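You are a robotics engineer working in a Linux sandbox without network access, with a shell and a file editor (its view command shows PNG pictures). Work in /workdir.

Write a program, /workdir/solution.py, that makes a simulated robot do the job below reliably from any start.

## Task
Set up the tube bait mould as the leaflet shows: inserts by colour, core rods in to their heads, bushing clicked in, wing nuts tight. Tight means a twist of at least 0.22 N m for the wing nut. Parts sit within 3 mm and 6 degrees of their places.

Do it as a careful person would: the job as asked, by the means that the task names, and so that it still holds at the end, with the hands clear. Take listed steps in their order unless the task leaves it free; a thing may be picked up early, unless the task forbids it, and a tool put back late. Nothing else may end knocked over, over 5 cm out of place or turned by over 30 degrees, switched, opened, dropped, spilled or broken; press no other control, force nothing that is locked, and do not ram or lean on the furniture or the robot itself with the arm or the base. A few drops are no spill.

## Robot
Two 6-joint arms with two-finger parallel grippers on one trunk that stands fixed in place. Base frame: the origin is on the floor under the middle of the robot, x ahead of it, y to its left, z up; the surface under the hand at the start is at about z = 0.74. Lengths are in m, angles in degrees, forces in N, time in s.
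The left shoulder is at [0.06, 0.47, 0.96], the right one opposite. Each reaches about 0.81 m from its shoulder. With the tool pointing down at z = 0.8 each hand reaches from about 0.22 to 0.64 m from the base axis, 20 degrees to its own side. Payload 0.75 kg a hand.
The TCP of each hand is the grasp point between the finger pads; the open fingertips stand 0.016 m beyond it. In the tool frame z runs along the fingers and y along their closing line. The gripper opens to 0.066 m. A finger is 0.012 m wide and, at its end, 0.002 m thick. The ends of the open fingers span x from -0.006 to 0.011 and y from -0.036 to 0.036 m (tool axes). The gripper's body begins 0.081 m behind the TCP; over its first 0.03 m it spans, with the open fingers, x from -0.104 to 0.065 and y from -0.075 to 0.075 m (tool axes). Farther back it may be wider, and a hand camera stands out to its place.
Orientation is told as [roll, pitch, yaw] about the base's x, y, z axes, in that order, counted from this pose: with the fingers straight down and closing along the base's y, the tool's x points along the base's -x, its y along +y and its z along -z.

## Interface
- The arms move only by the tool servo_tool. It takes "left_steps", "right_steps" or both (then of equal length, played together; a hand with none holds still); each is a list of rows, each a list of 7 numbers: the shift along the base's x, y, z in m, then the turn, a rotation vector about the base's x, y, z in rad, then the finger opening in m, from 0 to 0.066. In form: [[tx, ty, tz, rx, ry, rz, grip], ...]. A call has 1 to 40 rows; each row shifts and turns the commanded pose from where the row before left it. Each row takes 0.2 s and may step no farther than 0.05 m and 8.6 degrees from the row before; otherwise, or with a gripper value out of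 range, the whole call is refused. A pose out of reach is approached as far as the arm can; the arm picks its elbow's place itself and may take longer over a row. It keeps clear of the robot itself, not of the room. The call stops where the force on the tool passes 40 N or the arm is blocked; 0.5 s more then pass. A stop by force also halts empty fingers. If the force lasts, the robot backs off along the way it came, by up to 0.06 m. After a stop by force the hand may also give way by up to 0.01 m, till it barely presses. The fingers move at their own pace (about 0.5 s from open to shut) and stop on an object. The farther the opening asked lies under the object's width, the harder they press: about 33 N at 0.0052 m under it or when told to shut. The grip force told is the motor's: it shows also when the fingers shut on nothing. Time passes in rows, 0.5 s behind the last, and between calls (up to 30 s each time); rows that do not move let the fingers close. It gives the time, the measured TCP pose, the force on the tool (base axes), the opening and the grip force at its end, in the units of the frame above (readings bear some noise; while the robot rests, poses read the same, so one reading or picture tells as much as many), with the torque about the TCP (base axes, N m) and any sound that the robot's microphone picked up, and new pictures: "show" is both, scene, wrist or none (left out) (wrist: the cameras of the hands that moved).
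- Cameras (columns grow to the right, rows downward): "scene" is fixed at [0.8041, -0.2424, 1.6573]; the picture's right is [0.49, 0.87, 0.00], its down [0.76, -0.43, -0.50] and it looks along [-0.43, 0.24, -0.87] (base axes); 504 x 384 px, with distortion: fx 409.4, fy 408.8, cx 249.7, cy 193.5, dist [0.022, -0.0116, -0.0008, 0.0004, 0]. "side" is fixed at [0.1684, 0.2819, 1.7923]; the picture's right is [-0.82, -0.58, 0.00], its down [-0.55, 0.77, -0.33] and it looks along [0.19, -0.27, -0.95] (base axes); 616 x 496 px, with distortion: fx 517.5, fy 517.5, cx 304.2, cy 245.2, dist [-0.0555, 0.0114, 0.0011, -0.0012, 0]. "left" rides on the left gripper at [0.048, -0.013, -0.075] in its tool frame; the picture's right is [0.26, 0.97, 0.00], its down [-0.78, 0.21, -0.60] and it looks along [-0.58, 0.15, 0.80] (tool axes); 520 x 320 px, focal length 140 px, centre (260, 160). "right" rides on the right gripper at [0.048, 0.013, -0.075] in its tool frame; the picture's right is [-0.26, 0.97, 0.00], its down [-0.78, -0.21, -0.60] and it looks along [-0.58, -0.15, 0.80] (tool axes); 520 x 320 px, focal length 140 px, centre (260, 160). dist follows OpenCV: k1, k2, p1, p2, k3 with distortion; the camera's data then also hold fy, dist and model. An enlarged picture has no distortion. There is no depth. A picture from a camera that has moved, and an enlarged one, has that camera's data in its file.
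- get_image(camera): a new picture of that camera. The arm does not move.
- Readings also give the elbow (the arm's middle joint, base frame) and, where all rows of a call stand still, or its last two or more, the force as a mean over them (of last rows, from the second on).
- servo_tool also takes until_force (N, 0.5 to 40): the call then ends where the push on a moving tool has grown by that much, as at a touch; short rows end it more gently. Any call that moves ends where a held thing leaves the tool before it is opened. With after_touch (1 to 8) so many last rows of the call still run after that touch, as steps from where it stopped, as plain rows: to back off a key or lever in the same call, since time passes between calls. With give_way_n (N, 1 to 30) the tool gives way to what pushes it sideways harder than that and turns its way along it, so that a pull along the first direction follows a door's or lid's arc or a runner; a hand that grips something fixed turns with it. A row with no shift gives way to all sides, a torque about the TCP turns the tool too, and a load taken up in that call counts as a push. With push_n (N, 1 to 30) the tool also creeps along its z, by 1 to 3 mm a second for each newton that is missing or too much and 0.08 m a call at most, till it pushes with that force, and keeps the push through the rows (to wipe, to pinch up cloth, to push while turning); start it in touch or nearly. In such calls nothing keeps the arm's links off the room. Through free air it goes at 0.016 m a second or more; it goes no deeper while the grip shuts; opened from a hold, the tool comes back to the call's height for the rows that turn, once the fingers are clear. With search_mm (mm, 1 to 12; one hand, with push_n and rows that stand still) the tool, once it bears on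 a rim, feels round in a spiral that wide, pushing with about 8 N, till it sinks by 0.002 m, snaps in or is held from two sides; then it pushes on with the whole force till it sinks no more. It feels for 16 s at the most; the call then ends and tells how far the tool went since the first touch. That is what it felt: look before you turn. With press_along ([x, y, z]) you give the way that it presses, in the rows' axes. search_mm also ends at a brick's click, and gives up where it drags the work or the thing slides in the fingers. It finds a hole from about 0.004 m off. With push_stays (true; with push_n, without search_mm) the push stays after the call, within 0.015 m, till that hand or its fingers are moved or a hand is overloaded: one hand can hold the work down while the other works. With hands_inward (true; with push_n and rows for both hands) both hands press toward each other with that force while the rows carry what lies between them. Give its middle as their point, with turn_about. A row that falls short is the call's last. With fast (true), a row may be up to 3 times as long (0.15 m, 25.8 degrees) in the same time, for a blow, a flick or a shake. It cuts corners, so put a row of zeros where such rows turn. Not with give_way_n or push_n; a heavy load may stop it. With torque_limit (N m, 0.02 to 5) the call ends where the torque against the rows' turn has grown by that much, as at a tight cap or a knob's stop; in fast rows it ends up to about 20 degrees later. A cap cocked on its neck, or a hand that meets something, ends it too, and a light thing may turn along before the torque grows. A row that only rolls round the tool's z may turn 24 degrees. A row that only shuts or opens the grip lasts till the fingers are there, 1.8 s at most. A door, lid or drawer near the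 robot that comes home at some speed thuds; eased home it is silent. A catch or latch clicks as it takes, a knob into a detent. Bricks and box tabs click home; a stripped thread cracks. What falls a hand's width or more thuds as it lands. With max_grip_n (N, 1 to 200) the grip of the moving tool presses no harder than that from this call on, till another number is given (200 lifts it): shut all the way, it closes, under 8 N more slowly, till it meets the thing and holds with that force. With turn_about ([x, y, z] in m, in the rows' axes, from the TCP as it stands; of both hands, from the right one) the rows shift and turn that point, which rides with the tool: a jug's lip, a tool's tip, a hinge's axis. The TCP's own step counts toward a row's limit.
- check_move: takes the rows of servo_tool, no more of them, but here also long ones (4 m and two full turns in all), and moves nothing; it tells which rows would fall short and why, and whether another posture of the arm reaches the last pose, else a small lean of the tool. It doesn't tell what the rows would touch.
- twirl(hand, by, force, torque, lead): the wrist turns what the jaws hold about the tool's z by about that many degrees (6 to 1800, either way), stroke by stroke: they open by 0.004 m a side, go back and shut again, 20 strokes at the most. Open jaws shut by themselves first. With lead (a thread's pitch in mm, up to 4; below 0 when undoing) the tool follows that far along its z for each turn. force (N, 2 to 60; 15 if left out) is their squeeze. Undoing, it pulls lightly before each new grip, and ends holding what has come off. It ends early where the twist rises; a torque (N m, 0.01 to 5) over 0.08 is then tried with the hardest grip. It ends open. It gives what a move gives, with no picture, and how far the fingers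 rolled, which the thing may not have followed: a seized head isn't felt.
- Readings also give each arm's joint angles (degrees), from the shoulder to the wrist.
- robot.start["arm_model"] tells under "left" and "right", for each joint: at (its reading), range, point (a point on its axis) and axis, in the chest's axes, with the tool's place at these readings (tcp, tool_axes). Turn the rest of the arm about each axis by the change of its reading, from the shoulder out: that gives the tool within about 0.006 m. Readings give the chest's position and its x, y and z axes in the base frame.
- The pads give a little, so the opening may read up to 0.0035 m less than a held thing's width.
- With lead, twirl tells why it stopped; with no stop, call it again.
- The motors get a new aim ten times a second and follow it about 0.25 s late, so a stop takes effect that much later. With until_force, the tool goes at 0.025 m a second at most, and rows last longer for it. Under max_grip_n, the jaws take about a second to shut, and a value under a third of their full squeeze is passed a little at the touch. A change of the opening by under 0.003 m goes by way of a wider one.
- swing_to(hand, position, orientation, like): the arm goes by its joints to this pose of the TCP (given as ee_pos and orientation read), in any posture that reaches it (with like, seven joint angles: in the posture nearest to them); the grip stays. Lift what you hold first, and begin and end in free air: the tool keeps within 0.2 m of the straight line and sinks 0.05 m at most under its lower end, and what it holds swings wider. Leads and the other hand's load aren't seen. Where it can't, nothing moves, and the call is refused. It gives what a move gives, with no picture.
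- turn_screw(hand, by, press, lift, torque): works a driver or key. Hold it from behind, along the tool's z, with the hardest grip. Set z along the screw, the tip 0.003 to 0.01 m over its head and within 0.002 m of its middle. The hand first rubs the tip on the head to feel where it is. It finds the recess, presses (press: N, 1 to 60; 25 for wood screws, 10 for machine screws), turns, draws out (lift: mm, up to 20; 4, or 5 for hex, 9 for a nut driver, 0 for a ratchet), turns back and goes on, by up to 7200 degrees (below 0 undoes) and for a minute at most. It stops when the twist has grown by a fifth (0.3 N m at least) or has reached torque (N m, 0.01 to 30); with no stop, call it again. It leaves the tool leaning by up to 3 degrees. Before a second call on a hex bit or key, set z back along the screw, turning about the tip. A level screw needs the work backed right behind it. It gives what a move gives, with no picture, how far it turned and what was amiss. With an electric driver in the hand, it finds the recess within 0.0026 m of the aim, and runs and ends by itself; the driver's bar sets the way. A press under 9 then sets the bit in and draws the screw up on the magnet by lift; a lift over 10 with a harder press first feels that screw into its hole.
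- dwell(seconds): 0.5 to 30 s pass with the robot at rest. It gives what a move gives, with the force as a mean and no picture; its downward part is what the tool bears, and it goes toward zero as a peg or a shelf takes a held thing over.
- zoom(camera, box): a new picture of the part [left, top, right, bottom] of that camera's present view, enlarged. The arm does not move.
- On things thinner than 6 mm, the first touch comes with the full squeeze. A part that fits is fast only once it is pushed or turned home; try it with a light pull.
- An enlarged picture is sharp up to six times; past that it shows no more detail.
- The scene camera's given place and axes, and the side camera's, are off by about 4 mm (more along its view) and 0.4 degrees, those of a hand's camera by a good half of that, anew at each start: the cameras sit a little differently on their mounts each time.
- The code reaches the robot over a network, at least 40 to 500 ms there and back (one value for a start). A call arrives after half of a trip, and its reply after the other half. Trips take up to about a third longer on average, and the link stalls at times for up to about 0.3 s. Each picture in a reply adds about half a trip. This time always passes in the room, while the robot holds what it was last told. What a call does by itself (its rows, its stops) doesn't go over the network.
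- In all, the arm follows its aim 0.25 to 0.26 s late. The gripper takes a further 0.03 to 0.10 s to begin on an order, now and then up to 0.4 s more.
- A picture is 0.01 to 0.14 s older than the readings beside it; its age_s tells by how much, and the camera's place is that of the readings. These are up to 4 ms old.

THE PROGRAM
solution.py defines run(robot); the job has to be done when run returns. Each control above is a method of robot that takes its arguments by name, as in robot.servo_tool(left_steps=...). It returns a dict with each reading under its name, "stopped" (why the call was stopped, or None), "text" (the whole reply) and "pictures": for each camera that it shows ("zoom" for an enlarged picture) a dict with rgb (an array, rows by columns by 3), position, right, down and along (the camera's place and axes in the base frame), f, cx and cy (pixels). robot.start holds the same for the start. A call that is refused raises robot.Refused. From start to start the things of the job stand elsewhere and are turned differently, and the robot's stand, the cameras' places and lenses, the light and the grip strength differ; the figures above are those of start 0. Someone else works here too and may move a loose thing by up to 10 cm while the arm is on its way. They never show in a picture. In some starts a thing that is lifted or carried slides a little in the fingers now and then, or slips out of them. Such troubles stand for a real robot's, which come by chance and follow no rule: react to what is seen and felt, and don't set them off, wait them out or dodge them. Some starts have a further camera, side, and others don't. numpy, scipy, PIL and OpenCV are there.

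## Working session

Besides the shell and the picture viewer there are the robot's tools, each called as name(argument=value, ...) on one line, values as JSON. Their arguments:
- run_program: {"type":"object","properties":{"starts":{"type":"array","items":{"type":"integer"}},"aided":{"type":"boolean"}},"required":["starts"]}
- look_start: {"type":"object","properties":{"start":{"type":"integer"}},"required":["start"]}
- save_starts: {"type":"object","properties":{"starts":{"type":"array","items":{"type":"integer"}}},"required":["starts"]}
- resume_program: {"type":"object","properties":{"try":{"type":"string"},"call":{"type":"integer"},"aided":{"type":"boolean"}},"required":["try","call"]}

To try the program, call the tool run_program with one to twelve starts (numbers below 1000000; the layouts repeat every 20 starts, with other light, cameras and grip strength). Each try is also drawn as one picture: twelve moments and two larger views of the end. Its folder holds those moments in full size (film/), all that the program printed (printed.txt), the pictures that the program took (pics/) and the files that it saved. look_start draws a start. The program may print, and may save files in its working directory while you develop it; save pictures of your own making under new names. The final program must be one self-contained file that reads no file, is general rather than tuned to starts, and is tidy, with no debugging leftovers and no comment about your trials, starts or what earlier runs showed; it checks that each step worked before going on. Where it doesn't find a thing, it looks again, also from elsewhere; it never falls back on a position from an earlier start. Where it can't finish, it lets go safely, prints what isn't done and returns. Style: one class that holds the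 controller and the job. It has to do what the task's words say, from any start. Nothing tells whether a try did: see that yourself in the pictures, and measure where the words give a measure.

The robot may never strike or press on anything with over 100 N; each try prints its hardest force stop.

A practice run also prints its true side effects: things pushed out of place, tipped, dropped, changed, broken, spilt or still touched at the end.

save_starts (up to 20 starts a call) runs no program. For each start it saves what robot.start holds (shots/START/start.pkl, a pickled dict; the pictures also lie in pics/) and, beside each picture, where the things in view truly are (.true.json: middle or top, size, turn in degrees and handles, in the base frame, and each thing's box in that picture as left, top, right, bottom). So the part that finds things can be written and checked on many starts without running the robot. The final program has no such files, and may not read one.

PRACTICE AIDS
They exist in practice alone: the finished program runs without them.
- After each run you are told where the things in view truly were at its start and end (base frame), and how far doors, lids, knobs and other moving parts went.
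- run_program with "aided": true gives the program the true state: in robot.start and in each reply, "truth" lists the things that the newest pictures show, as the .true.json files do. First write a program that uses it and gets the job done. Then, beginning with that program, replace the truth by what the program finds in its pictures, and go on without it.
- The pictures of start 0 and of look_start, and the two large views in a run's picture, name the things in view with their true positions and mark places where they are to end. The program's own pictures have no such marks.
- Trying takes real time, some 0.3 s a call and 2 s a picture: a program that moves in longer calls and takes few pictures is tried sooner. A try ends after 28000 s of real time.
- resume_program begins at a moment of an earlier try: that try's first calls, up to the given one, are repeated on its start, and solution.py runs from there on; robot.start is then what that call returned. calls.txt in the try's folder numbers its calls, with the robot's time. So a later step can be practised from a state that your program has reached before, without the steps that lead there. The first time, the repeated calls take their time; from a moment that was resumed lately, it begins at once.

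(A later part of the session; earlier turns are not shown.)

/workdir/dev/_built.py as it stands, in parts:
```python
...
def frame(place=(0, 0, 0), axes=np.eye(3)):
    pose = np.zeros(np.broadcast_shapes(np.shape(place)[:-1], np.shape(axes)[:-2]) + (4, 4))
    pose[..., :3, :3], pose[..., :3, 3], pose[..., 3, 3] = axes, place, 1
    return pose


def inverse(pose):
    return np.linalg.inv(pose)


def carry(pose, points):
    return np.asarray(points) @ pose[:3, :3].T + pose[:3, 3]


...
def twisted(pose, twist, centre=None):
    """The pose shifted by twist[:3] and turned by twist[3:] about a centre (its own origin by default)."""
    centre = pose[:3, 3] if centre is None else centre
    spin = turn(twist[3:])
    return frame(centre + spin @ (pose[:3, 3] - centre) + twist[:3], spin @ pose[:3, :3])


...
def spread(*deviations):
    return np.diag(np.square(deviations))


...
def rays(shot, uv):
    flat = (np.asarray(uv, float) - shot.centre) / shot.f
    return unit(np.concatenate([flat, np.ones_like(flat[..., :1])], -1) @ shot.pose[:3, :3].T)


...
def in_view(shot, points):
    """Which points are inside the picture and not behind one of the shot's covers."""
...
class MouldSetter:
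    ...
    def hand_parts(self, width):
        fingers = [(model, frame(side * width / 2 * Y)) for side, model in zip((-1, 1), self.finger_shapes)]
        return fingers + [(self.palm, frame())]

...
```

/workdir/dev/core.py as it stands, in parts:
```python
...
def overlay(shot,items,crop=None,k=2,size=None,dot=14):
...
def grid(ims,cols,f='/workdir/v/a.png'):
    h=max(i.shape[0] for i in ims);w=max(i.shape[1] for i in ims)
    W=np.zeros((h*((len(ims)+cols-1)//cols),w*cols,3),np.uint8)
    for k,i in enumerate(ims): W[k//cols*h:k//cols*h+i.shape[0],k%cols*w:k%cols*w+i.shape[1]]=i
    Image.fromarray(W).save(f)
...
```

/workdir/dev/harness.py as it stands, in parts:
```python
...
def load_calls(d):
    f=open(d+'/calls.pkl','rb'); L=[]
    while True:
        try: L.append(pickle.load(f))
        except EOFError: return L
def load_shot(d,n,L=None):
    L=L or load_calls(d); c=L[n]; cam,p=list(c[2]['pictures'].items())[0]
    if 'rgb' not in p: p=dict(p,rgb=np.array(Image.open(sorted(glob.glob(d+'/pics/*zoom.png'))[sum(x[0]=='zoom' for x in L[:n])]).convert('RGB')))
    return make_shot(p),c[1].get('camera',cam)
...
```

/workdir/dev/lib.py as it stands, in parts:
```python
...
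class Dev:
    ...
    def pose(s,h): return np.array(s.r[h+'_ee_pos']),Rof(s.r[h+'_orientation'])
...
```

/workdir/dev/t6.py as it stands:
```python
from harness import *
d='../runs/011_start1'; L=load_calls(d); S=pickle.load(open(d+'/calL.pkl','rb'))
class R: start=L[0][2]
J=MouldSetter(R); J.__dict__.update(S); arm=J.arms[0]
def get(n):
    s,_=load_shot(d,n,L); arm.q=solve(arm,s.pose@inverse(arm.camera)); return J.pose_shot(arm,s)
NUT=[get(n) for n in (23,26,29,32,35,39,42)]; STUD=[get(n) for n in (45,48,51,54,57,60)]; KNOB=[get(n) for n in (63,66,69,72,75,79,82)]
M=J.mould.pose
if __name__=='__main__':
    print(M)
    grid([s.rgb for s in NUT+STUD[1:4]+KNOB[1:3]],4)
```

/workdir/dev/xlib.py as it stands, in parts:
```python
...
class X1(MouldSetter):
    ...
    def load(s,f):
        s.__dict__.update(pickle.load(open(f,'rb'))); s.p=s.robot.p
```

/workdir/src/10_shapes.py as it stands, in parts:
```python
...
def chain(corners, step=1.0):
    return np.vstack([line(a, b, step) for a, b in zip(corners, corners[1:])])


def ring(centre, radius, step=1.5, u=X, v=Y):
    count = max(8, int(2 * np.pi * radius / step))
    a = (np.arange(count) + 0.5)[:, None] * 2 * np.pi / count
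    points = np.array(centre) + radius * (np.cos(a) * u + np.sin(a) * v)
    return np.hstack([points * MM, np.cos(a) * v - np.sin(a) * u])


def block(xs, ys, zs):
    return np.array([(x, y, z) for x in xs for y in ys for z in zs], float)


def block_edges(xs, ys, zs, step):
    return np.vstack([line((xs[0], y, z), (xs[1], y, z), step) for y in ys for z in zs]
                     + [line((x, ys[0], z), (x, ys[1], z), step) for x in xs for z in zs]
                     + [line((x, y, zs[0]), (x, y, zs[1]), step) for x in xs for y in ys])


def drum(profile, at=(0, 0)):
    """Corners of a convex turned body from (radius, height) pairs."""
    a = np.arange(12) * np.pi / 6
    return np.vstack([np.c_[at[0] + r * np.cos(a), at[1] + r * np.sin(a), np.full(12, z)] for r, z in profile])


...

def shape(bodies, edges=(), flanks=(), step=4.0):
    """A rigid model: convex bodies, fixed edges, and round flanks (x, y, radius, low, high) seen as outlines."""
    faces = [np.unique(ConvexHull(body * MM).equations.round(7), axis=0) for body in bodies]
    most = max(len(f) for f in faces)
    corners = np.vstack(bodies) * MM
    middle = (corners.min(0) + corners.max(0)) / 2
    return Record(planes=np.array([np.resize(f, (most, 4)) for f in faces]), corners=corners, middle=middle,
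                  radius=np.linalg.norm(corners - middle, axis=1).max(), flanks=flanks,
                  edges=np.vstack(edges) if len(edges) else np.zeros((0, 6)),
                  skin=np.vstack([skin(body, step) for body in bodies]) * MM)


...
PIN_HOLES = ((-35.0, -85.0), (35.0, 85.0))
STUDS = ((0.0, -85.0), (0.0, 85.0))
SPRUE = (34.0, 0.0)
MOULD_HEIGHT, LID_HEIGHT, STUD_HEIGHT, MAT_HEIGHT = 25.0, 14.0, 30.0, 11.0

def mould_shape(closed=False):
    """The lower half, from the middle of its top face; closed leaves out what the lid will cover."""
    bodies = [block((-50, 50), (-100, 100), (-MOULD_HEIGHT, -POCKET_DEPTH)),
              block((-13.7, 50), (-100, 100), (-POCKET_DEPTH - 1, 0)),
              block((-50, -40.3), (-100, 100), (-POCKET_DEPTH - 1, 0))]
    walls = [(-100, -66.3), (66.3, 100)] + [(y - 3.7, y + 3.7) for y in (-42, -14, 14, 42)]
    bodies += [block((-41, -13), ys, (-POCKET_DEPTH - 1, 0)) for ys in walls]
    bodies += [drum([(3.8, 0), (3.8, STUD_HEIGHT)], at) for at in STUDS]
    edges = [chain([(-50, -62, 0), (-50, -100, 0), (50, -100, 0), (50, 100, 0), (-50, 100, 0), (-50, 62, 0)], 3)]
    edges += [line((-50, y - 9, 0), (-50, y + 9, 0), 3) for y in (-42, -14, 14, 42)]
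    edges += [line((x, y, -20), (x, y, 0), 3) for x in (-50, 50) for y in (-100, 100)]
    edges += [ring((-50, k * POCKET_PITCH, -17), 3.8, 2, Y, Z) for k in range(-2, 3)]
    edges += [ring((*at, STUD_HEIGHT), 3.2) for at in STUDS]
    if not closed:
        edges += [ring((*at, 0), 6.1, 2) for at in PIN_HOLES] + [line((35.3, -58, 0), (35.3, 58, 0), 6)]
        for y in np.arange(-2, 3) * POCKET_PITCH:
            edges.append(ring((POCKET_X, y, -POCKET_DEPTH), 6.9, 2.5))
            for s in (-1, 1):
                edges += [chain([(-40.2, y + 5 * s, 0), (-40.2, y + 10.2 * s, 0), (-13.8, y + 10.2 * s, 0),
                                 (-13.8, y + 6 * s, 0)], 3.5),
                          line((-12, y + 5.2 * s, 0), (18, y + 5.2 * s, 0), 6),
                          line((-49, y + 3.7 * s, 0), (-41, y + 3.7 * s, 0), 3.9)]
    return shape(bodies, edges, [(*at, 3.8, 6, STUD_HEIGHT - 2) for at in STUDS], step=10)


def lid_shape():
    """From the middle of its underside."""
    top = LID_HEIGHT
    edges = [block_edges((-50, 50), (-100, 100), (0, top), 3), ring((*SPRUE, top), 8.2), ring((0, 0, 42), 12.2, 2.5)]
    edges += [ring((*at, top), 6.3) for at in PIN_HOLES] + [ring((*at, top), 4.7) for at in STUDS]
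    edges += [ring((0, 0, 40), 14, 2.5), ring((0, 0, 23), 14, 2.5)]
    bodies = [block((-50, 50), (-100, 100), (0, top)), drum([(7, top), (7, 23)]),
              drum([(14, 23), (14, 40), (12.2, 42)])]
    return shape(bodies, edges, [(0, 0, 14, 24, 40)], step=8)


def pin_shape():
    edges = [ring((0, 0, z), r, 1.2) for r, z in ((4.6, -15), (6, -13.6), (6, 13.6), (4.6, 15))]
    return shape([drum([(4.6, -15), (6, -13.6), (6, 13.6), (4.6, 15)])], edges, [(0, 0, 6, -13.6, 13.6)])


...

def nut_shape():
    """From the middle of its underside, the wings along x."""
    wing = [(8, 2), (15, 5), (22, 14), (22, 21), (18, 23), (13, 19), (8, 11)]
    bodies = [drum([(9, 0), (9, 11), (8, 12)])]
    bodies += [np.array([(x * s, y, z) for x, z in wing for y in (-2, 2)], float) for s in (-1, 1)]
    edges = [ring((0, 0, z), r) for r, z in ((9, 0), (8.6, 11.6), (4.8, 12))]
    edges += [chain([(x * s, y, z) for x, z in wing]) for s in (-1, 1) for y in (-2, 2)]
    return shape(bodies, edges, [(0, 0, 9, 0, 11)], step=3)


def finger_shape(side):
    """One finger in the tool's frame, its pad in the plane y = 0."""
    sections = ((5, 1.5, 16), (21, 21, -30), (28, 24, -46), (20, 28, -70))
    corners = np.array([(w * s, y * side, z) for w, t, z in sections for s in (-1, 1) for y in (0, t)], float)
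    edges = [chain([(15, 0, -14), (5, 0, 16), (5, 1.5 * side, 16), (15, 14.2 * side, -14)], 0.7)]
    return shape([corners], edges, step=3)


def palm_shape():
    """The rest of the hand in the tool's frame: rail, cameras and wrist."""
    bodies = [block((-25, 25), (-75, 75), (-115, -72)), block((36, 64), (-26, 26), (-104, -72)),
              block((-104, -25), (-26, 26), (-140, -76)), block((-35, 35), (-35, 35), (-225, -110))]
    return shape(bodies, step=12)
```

View /workdir/v/a.png

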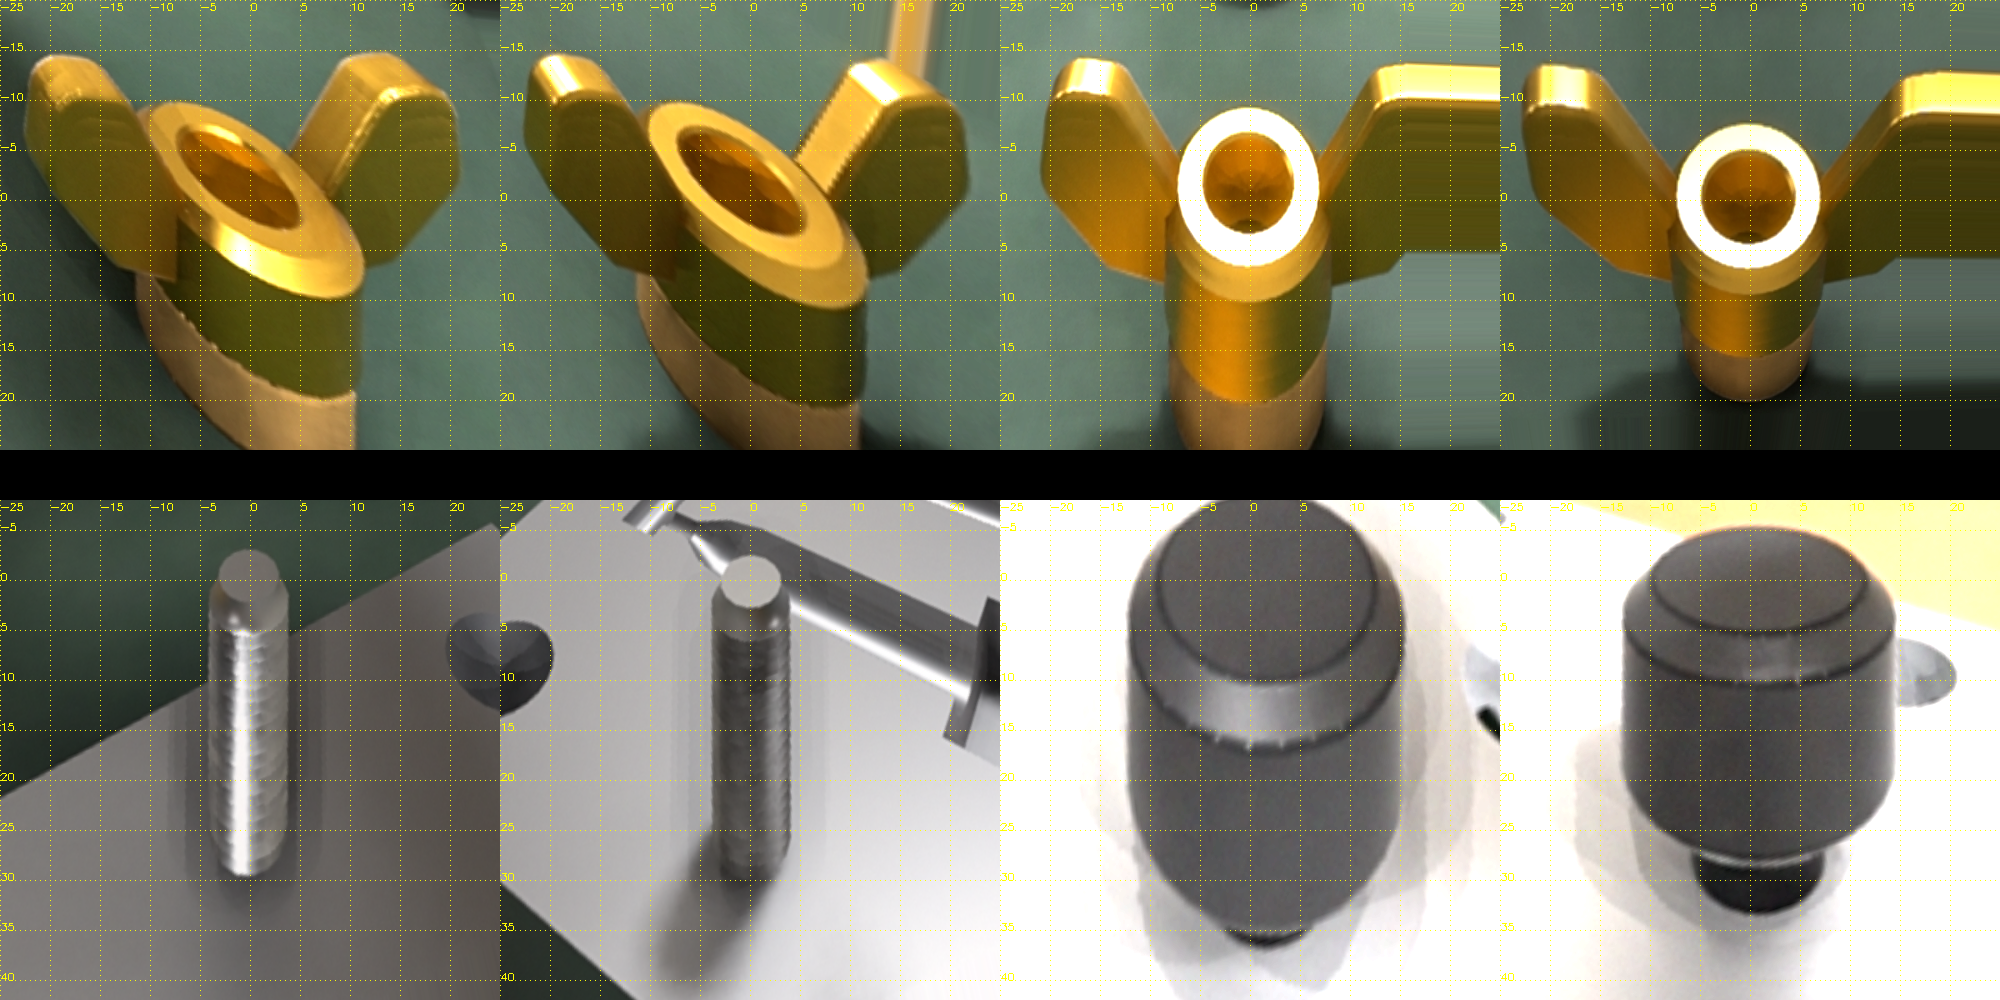

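```bash
cd /workdir && python3 - <<'E'
s=open('src/10_shapes.py').read()
s=s.replace("25.0, 14.0, 30.0, 11.0","25.0, 12.0, 25.0, 11.0")
s=s.replace("drum([(3.8, 0), (3.8, STUD_HEIGHT)], at)","drum([(4, 0), (4, STUD_HEIGHT - 2.5), (3, STUD_HEIGHT)], at)")
s=s.replace("ring((*at, STUD_HEIGHT), 3.2)","ring((*at, STUD_HEIGHT), 3)")
s=s.replace("[(*at, 3.8, 6, STUD_HEIGHT - 2) for at in STUDS], step=10)","[(*at, 4, 2, STUD_HEIGHT - 3) for at in STUDS])")
a=s.index('def lid_shape'); b=s.index('def pin_shape')
s=s[:a]+'''def lid_shape():
    """From the middle of its underside."""
    top = LID_HEIGHT
    edges = [block_edges((-50, 50), (-100, 100), (0, top), 3), ring((*SPRUE, top), 8.2)]
    edges += [ring((*at, top), 6.3) for at in PIN_HOLES] + [ring((*at, top), 4.7) for at in STUDS]
    edges += [ring((0, 0, z), r, 2.5) for r, z in ((11, 42), (14, 39), (14, 23))]
    bodies = [block((-50, 50), (-100, 100), (0, top)), drum([(7, top), (7, 23)]), drum([(14, 23), (14, 39), (11, 42)])]
    return shape(bodies, edges, [(0, 0, 14, 24, 39)])


'''+s[b:]
a=s.index('def nut_shape')
s=s[:a]+'''def nut_shape():
    """From the middle of its underside, the wings along x."""
    wing = [(8, 3), (13.3, 4), (20.5, 11), (21, 14), (19.7, 19.7), (17.5, 21.7), (14, 21.7), (7, 12)]
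    bodies = [drum([(8.1, 0), (8.1, 9.5), (7.1, 11)])]
    bodies += [np.array([(x * s, y, z) for x, z in wing for y in (-1.8, 1.8)], float) for s in (-1, 1)]
    edges = [ring((0, 0, z), r, 1.2) for r, z in ((8.1, 0), (8.1, 9.5), (7.1, 11), (4.5, 11))]
    edges += [chain([(x * s, y, z) for x, z in wing]) for s in (-1, 1) for y in (-1.8, 1.8)]
    return shape(bodies, edges, [(0, 0, 8.1, 0, 9.5)])


def finger_shape(side):
    """One finger in the tool's frame, its pad in the plane y = 0."""
    tip = ((0, 10, 0, 16), (0, 10, 1.6, 16), (-6, 6, 0, 15), (-6, 6, 2, 15), (-6, 6, 2, -6))
    middle = ((-10.5, 20.5, 0, -30), (-15, 25, 21, -30))
    root = ((-14, 24, 0, -46), (-23, 33, 24, -42), (-22, 32, 27, -55), (-15, 25, 0, -80), (-15, 25, 28, -80))
    bodies = [np.array([(x, y * side, z) for *xs, y, z in rows for x in xs], float)
              for rows in (tip + middle, middle + root)]
    return shape(bodies)


def palm_shape():
    """The rest of the hand in the tool's frame: rail, cameras and wrist."""
    return shape([block((-25, 28), (-75, 75), (-115, -78)), block((36, 65), (-26, 26), (-104, -79)),
                  block((-104, -25), (-26, 26), (-140, -81)), block((-35, 35), (-35, 35), (-235, -110))])


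'''
s=s.replace("def shape(bodies, edges=(), flanks=(), step=4.0):","def shape(bodies, edges=(), flanks=()):")
s=s.replace('''                  edges=np.vstack(edges) if len(edges) else np.zeros((0, 6)),
                  skin=np.vstack([skin(body, step) for body in bodies]) * MM)''','''                  edges=np.vstack(edges) if len(edges) else np.zeros((0, 6)), bodies=[body * MM for body in bodies])''')
open('src/10_shapes.py','w').write(s)
E
cd dev && cat > t8.py <<'E'
from t6 import *
J.finger_shapes=[finger_shape(s) for s in (-1,1)]
NUT=[get(n) for n in (23,26,29,32,35,39,42)]
ims=[]
for m,T,S,show in ((nut_shape(),M@frame([-.075,.3346,-.019]),NUT,(2,3,4)),(pin_shape(),frame([.314,.342,.766]),NUT,(2,4)),(lid_shape(),M@frame([.045,.29,-.013]),KNOB,(2,6)),(mould_shape(),M,STUD,(3,))):
    r=fit(S,m,T,spread(.004,.004,.004,.02,.02,.1),widths=(9,7,6,5,4,3,2,1.5,1,1)); print(mm(carry(inverse(M),r.pose[:3,3])),tw(r.twist),r.score)
    for i in show:
        r1=fit([S[i]],m,r.pose,spread(*[.0005]*3,.003,.003,.003))
        ims.append(overlay(S[i],[(m,r1.pose)],crop=500 if m.radius<.05 else None,k=3 if m.radius<.05 else 1,dot=14 if m.radius<.05 else 8)[:,:500])
d0='../runs/011_start0'; L0=load_calls(d0); S0=pickle.load(open(d0+'/calR.pkl','rb')); a=S0['arms'][1]; cam=twisted(a.camera,S0['errors'][a.slot][6:12])
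for n,w in ((21,.066),(23,.045),(25,.025),(29,0)):
    s,_=load_shot(d0,n,L0); s.pose=cam; s.covers=[(m,p,0) for m,p in J.hand_parts(w)]
    v,u=np.mgrid[0:320,0:520]; P=cam[:3,3]+rays(s,np.c_[u.ravel(),v.ravel()]+.5)*.2
    mask=(~in_view(s,P)).reshape(320,520).astype(np.uint8); im=np.clip(s.rgb*2.,0,255).astype(np.uint8)
    im[cv2.morphologyEx(mask,cv2.MORPH_GRADIENT,np.ones((2,2)))>0]=(255,0,255); ims.append(im[:,:500])
grid(ims,4)
E
python3 t8.py
```

```text
[-74.9 334.7 -18.6] [0.1 0.1 0.4]mm [-0.27 -0.11 -0.25]deg 0.6305089417382358
[-123.3  341.9  -11.3] [ 0.9 -0.  -1. ]mm [-0.06  0.72 -0.01]deg 0.6607101112104921
[ 48.4 290.  -14.3] [ 3.4 -0.  -1.3]mm [ 0.02 -2.   -0.87]deg 0.600525458637036
[-0.1 -0.  -0.6] [-0.1 -0.  -0.6]mm [ 0.12  0.19 -0.02]deg 0.7674272388791225
```

View /workdir/v/a.png

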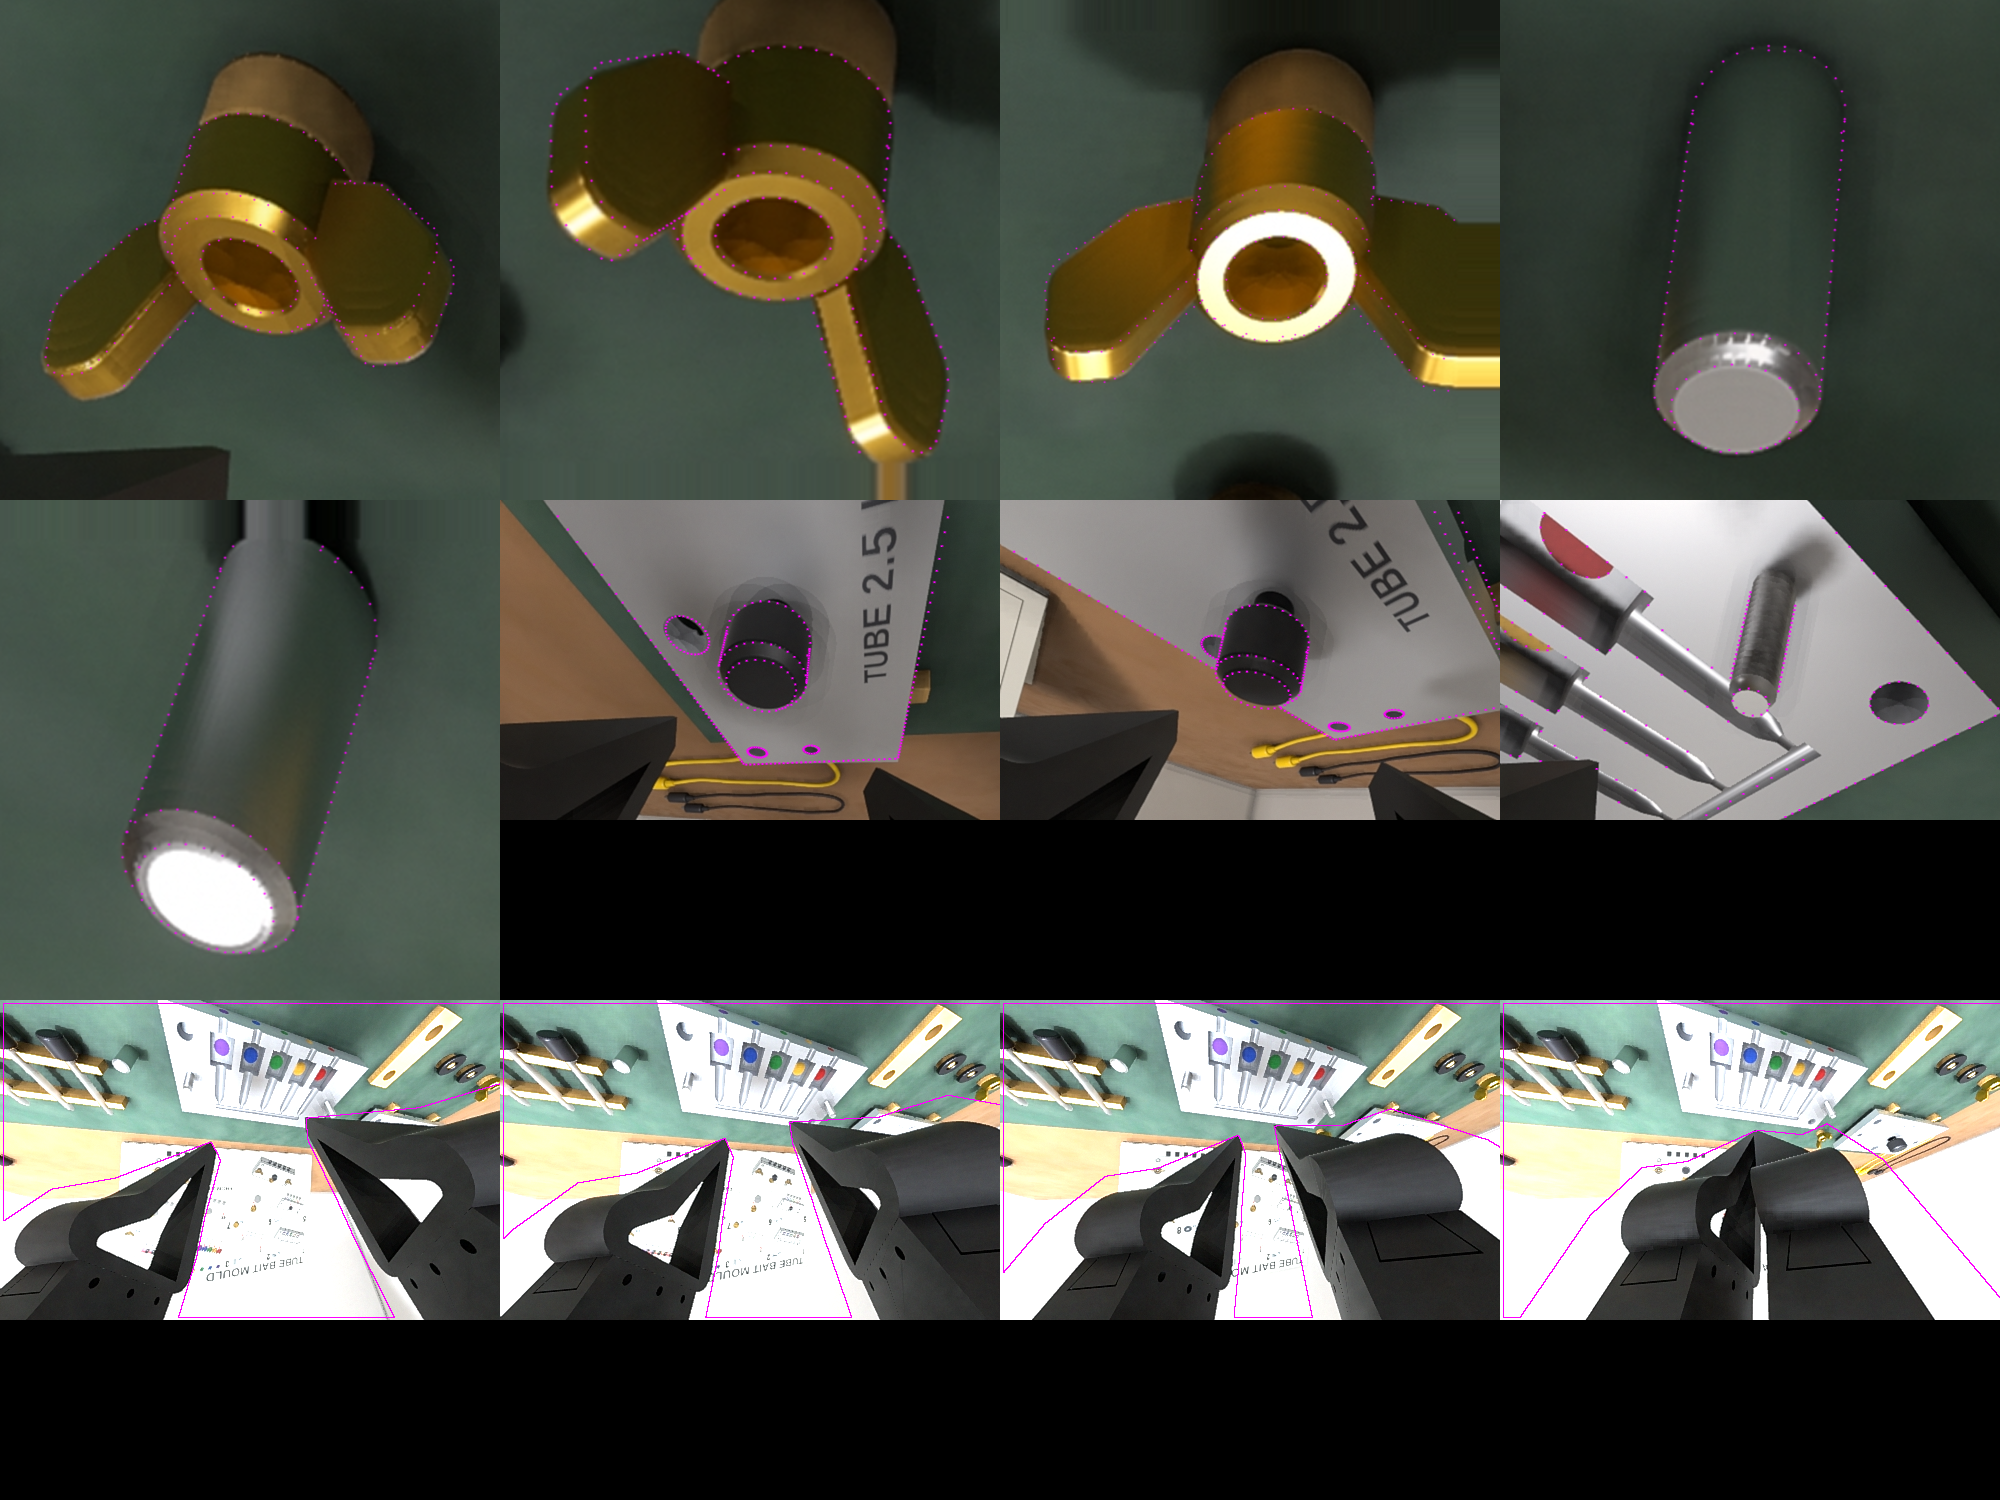

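```bash
cd /workdir; ls; ls src dev; wc -l src/* dev/*.py; cat src/00_head.py src/10_shapes.py
```

```text
dev
pics
runs
shots
solution.py
src
start0
v
dev:
__pycache__
_built.py
an1.py
an2.py
an3.py
an4.py
an5.py
an6.py
an7.py
an8.py
core.py
ef.py
exp.py
fit006.pkl
fit006b.pkl
geo.py
harness.py
lib.py
t1.py
t2.py
t3.py
t4.py
t5.py
t6.py
t7.py
t8.py
vis.py
xlib.py

src:
00_head.py
10_shapes.py
20_image.py
30_arm.py
40_motion.py
    98 src/00_head.py
   192 src/10_shapes.py
   153 src/20_image.py
    92 src/30_arm.py
   133 src/40_motion.py
   668 dev/_built.py
    17 dev/an1.py
    45 dev/an2.py
    31 dev/an3.py
    45 dev/an4.py
    24 dev/an5.py
     9 dev/an6.py
    28 dev/an7.py
    20 dev/an8.py
    29 dev/core.py
    81 dev/ef.py
    22 dev/exp.py
    22 dev/geo.py
    45 dev/harness.py
   108 dev/lib.py
    13 dev/t1.py
    13 dev/t2.py
    21 dev/t3.py
    12 dev/t4.py
    12 dev/t5.py
    11 dev/t6.py
    20 dev/t7.py
    16 dev/t8.py
    22 dev/vis.py
    46 dev/xlib.py
  2048 total
"""Sets up the tube bait mould: pins, inserts, core rods, lid, bushing, washers, wing nuts.

Every thing is located by fitting its edge model to camera pictures. The same fits calibrate
the arms against the mould, and a grasp planner chooses hands, leans and regrasps.
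"""
from types import SimpleNamespace as Record

import cv2
import numpy as np
from scipy.spatial import ConvexHull
from scipy.spatial.transform import Rotation

MM = 0.001
DEG = np.pi / 180
X, Y, Z = np.eye(3)
HANDS = ("left", "right")
JOINTS = [0, 1, 3, 4, 5, 6]
TOOL_DOWN = np.diag([-1.0, 1.0, -1.0])
FULL_OPEN = 0.066


# ---------------------------------------------------------------- rigid motions

def norm(v):
    return float(np.linalg.norm(v))


def unit(v):
    return v / (np.linalg.norm(v, axis=-1, keepdims=True) + 1e-12)


def turn(vector):
    return cv2.Rodrigues(np.asarray(vector, float))[0]


def about(axis, angles):
    """Rotation matrices about the x (0), y (1) or z (2) axis."""
    i, j = (axis + 1) % 3, (axis + 2) % 3
    matrices = np.zeros(np.shape(angles) + (3, 3))
    matrices[..., axis, axis] = 1
    matrices[..., i, i] = matrices[..., j, j] = np.cos(angles)
    matrices[..., j, i], matrices[..., i, j] = np.sin(angles), -np.sin(angles)
    return matrices


def turn_vector(matrix):
    return Rotation.from_matrix(matrix).as_rotvec()


def frame(place=(0, 0, 0), axes=np.eye(3)):
    pose = np.zeros(np.broadcast_shapes(np.shape(place)[:-1], np.shape(axes)[:-2]) + (4, 4))
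    pose[..., :3, :3], pose[..., :3, 3], pose[..., 3, 3] = axes, place, 1
    return pose


def inverse(pose):
    return np.linalg.inv(pose)


def carry(pose, points):
    return np.asarray(points) @ pose[:3, :3].T + pose[:3, 3]


def shifted(pose, shift):
    return frame(pose[..., :3, 3] + shift, pose[..., :3, :3])


def twisted(pose, twist, centre=None):
    """The pose shifted by twist[:3] and turned by twist[3:] about a centre (its own origin by default)."""
    centre = pose[:3, 3] if centre is None else centre
    spin = turn(twist[3:])
    return frame(centre + spin @ (pose[:3, 3] - centre) + twist[:3], spin @ pose[:3, :3])


def difference(target, pose):
    return np.r_[target[:3, 3] - pose[:3, 3], turn_vector(target[:3, :3] @ pose[:3, :3].T)]


def swing(start, end):
    """The shortest rotation that takes one direction to another."""
    axis = np.cross(start, end)
    if norm(axis) < 1e-9:
        axis = np.cross(start, [0.36, 0.48, 0.8])
    return turn(unit(axis) * np.arctan2(norm(np.cross(start, end)), start @ end))


def angle(first, second):
    return float(np.arccos(np.clip(unit(first) @ unit(second), -1, 1)))


def heading(direction):
    return float(np.arctan2(direction[1], direction[0]))


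def spread(*deviations):
    return np.diag(np.square(deviations))


# ---------------------------------------------------------------- shapes (given in mm, kept in m)

def line(start, end, step=1.0):
    """Edge samples: rows of a point and the edge's direction there."""
    start, end = np.array(start, float), np.array(end, float)
    count = max(1, int(norm(end - start) / step))
    points = start + np.outer((np.arange(count) + 0.5) / count, end - start)
    return np.hstack([points * MM, np.tile(unit(end - start), (count, 1))])


def chain(corners, step=1.0):
    return np.vstack([line(a, b, step) for a, b in zip(corners, corners[1:])])


def ring(centre, radius, step=1.5, u=X, v=Y):
    count = max(8, int(2 * np.pi * radius / step))
    a = (np.arange(count) + 0.5)[:, None] * 2 * np.pi / count
    points = np.array(centre) + radius * (np.cos(a) * u + np.sin(a) * v)
    return np.hstack([points * MM, np.cos(a) * v - np.sin(a) * u])


def block(xs, ys, zs):
    return np.array([(x, y, z) for x in xs for y in ys for z in zs], float)


def block_edges(xs, ys, zs, step):
    return np.vstack([line((xs[0], y, z), (xs[1], y, z), step) for y in ys for z in zs]
                     + [line((x, ys[0], z), (x, ys[1], z), step) for x in xs for z in zs]
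                     + [line((x, y, zs[0]), (x, y, zs[1]), step) for x in xs for y in ys])


def drum(profile, at=(0, 0)):
    """Corners of a convex turned body from (radius, height) pairs."""
    a = np.arange(12) * np.pi / 6
    return np.vstack([np.c_[at[0] + r * np.cos(a), at[1] + r * np.sin(a), np.full(12, z)] for r, z in profile])


def skin(corners, step):
    """Points all over the surface of a convex body."""
    points = []
    for a, b, c in corners[ConvexHull(corners).simplices]:
        count = int(max(norm(b - a), norm(c - a), norm(c - b)) / step * 2) + 1
        i, j = np.triu_indices(count + 1)
        points.append(a + np.outer(i / count, b - a) + np.outer(1 - j / count, c - a))
    points = np.vstack(points)
    cells = np.unique(np.round(points / step), axis=0, return_index=True)[1]
    return np.vstack([corners, points[cells]])


def shape(bodies, edges=(), flanks=()):
    """A rigid model: convex bodies, fixed edges, and round flanks (x, y, radius, low, high) seen as outlines."""
    faces = [np.unique(ConvexHull(body * MM).equations.round(7), axis=0) for body in bodies]
    most = max(len(f) for f in faces)
    corners = np.vstack(bodies) * MM
    middle = (corners.min(0) + corners.max(0)) / 2
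    return Record(planes=np.array([np.resize(f, (most, 4)) for f in faces]), corners=corners, middle=middle,
                  radius=np.linalg.norm(corners - middle, axis=1).max(), flanks=flanks,
                  edges=np.vstack(edges) if len(edges) else np.zeros((0, 6)), bodies=[body * MM for body in bodies])


def depth_outside(model, points):
    """How far each point (in the model's frame) lies outside of it; below zero inside."""
    return (points @ model.planes[..., :3].transpose(0, 2, 1) + model.planes[:, None, :, 3]).max(2).min(0)


def hidden(model, points, eye, margin):
    """Which points the model, grown by the margin, hides from the eye (all in the model's frame)."""
    normals = model.planes[..., :3]
    near = points @ normals.transpose(0, 2, 1) + model.planes[:, None, :, 3] - margin
    slope = (normals @ eye + model.planes[..., 3] - margin)[:, None] - near
    cut = -near / np.where(np.abs(slope) < 1e-9, 1e-9, slope)
    enter = np.where(slope <= -1e-9, cut, 0).max(2)
    leave = np.where(slope > -1e-9, cut, 1).min(2)
    return (np.maximum(enter, 0) < np.minimum(leave, 1)).any(0)


def seen_edges(model, eye):
    """The model's edge samples and outlines that it does not itself hide from the eye."""
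    edges = [model.edges]
    for x, y, radius, low, high in model.flanks:
        towards = eye[:2] / MM - (x, y)
        if norm(towards) > radius * 1.2:
            for side in (-1, 1):
                a = heading(towards) + side * np.arccos(radius / norm(towards))
                u, v = x + radius * np.cos(a), y + radius * np.sin(a)
                edges.append(line((u, v, low), (u, v, high), max(1.0, (high - low) / 30)))
    edges = np.vstack(edges)
    return edges[~hidden(model, edges[:, :3], eye, -0.15 * MM)]


POCKET_X, POCKET_DEPTH, POCKET_PITCH = -27.0, 10.0, 28.0
PIN_HOLES = ((-35.0, -85.0), (35.0, 85.0))
STUDS = ((0.0, -85.0), (0.0, 85.0))
SPRUE = (34.0, 0.0)
MOULD_HEIGHT, LID_HEIGHT, STUD_HEIGHT, MAT_HEIGHT = 25.0, 12.0, 25.0, 11.0


def mould_shape(closed=False):
    """The lower half, from the middle of its top face; closed leaves out what the lid will cover."""
    bodies = [block((-50, 50), (-100, 100), (-MOULD_HEIGHT, -POCKET_DEPTH)),
              block((-13.7, 50), (-100, 100), (-POCKET_DEPTH - 1, 0)),
              block((-50, -40.3), (-100, 100), (-POCKET_DEPTH - 1, 0))]
    walls = [(-100, -66.3), (66.3, 100)] + [(y - 3.7, y + 3.7) for y in (-42, -14, 14, 42)]
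    bodies += [block((-41, -13), ys, (-POCKET_DEPTH - 1, 0)) for ys in walls]
    bodies += [drum([(4, 0), (4, STUD_HEIGHT - 2.5), (3, STUD_HEIGHT)], at) for at in STUDS]
    edges = [chain([(-50, -62, 0), (-50, -100, 0), (50, -100, 0), (50, 100, 0), (-50, 100, 0), (-50, 62, 0)], 3)]
    edges += [line((-50, y - 9, 0), (-50, y + 9, 0), 3) for y in (-42, -14, 14, 42)]
    edges += [line((x, y, -20), (x, y, 0), 3) for x in (-50, 50) for y in (-100, 100)]
    edges += [ring((-50, k * POCKET_PITCH, -17), 3.8, 2, Y, Z) for k in range(-2, 3)]
    edges += [ring((*at, STUD_HEIGHT), 3) for at in STUDS]
    if not closed:
        edges += [ring((*at, 0), 6.1, 2) for at in PIN_HOLES] + [line((35.3, -58, 0), (35.3, 58, 0), 6)]
        for y in np.arange(-2, 3) * POCKET_PITCH:
            edges.append(ring((POCKET_X, y, -POCKET_DEPTH), 6.9, 2.5))
            for s in (-1, 1):
                edges += [chain([(-40.2, y + 5 * s, 0), (-40.2, y + 10.2 * s, 0), (-13.8, y + 10.2 * s, 0),
                                 (-13.8, y + 6 * s, 0)], 3.5),
                          line((-12, y + 5.2 * s, 0), (18, y + 5.2 * s, 0), 6),
                          line((-49, y + 3.7 * s, 0), (-41, y + 3.7 * s, 0), 3.9)]
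    return shape(bodies, edges, [(*at, 4, 2, STUD_HEIGHT - 3) for at in STUDS])


def lid_shape():
    """From the middle of its underside."""
    top = LID_HEIGHT
    edges = [block_edges((-50, 50), (-100, 100), (0, top), 3), ring((*SPRUE, top), 8.2)]
    edges += [ring((*at, top), 6.3) for at in PIN_HOLES] + [ring((*at, top), 4.7) for at in STUDS]
    edges += [ring((0, 0, z), r, 2.5) for r, z in ((11, 42), (14, 39), (14, 23))]
    bodies = [block((-50, 50), (-100, 100), (0, top)), drum([(7, top), (7, 23)]), drum([(14, 23), (14, 39), (11, 42)])]
    return shape(bodies, edges, [(0, 0, 14, 24, 39)])


def pin_shape():
    edges = [ring((0, 0, z), r, 1.2) for r, z in ((4.6, -15), (6, -13.6), (6, 13.6), (4.6, 15))]
    return shape([drum([(4.6, -15), (6, -13.6), (6, 13.6), (4.6, 15)])], edges, [(0, 0, 6, -13.6, 13.6)])


def insert_shape():
    """From its middle, the groove along x and open upwards."""
    bodies = [block((-13, 13), (-10, 10), (-8, -2))] + [block((-13, 13), (4 * s, 10 * s), (-8, 8)) for s in (-1, 1)]
    groove = [(4 * np.cos(a), 2 - 4 * np.sin(a)) for a in np.linspace(0, np.pi, 7)]
    outline = [(-4, 8), (-10, 8), (-10, -8), (10, -8), (10, 8), (4, 8), *groove, (-4, 8)]
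    edges = [chain([(x, *corner) for corner in outline], 1.2) for x in (-13, 13)]
    edges += [line((-13, *corner), (13, *corner), 1.2) for corner in outline[:6]]
    return shape(bodies, edges)


def rod_shape():
    """From the underside of its head, z towards the tip."""
    edges = [ring((0, 0, z), r) for r, z in ((6.5, -18), (7.5, -17), (7.5, -0.5), (2.2, 67.5))]
    bodies = [drum([(6.5, -18), (7.5, -17), (7.5, 0)]), drum([(3.5, 0), (3.5, 63), (1.5, 69)])]
    return shape(bodies, edges, [(0, 0, 7.5, -17, -1), (0, 0, 3.5, 1, 63)])


def bushing_shape():
    """From the underside of its collar."""
    edges = [ring((0, 0, z), r) for r, z in ((12.3, 12), (7.6, 12), (12.5, 0), (7.4, -11))]
    bodies = [drum([(12.5, 0), (12.5, 11.5), (12, 12)]), drum([(7.4, -11), (8, -10), (8, 0)])]
    return shape(bodies, edges, [(0, 0, 12.5, 0, 11.5), (0, 0, 8, -10, 0)])


def washer_shape():
    edges = [ring((0, 0, z), r) for r in (11.8, 4.8) for z in (-2.4, 2.4)]
    return shape([drum([(11.8, -2.4), (12, 0), (11.8, 2.4)])], edges)


def nut_shape():
    """From the middle of its underside, the wings along x."""
    wing = [(8, 3), (13.3, 4), (20.5, 11), (21, 14), (19.7, 19.7), (17.5, 21.7), (14, 21.7), (7, 12)]
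    bodies = [drum([(8.1, 0), (8.1, 9.5), (7.1, 11)])]
    bodies += [np.array([(x * s, y, z) for x, z in wing for y in (-1.8, 1.8)], float) for s in (-1, 1)]
    edges = [ring((0, 0, z), r, 1.2) for r, z in ((8.1, 0), (8.1, 9.5), (7.1, 11), (4.5, 11))]
    edges += [chain([(x * s, y, z) for x, z in wing]) for s in (-1, 1) for y in (-1.8, 1.8)]
    return shape(bodies, edges, [(0, 0, 8.1, 0, 9.5)])


def finger_shape(side):
    """One finger in the tool's frame, its pad in the plane y = 0."""
    tip = ((0, 10, 0, 16), (0, 10, 1.6, 16), (-6, 6, 0, 15), (-6, 6, 2, 15), (-6, 6, 2, -6))
    middle = ((-10.5, 20.5, 0, -30), (-15, 25, 21, -30))
    root = ((-14, 24, 0, -46), (-23, 33, 24, -42), (-22, 32, 27, -55), (-15, 25, 0, -80), (-15, 25, 28, -80))
    bodies = [np.array([(x, y * side, z) for *xs, y, z in rows for x in xs], float)
              for rows in (tip + middle, middle + root)]
    return shape(bodies)


def palm_shape():
    """The rest of the hand in the tool's frame: rail, cameras and wrist."""
    return shape([block((-25, 28), (-75, 75), (-115, -78)), block((36, 65), (-26, 26), (-104, -79)),
                  block((-104, -25), (-26, 26), (-140, -81)), block((-35, 35), (-35, 35), (-235, -110))])
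```

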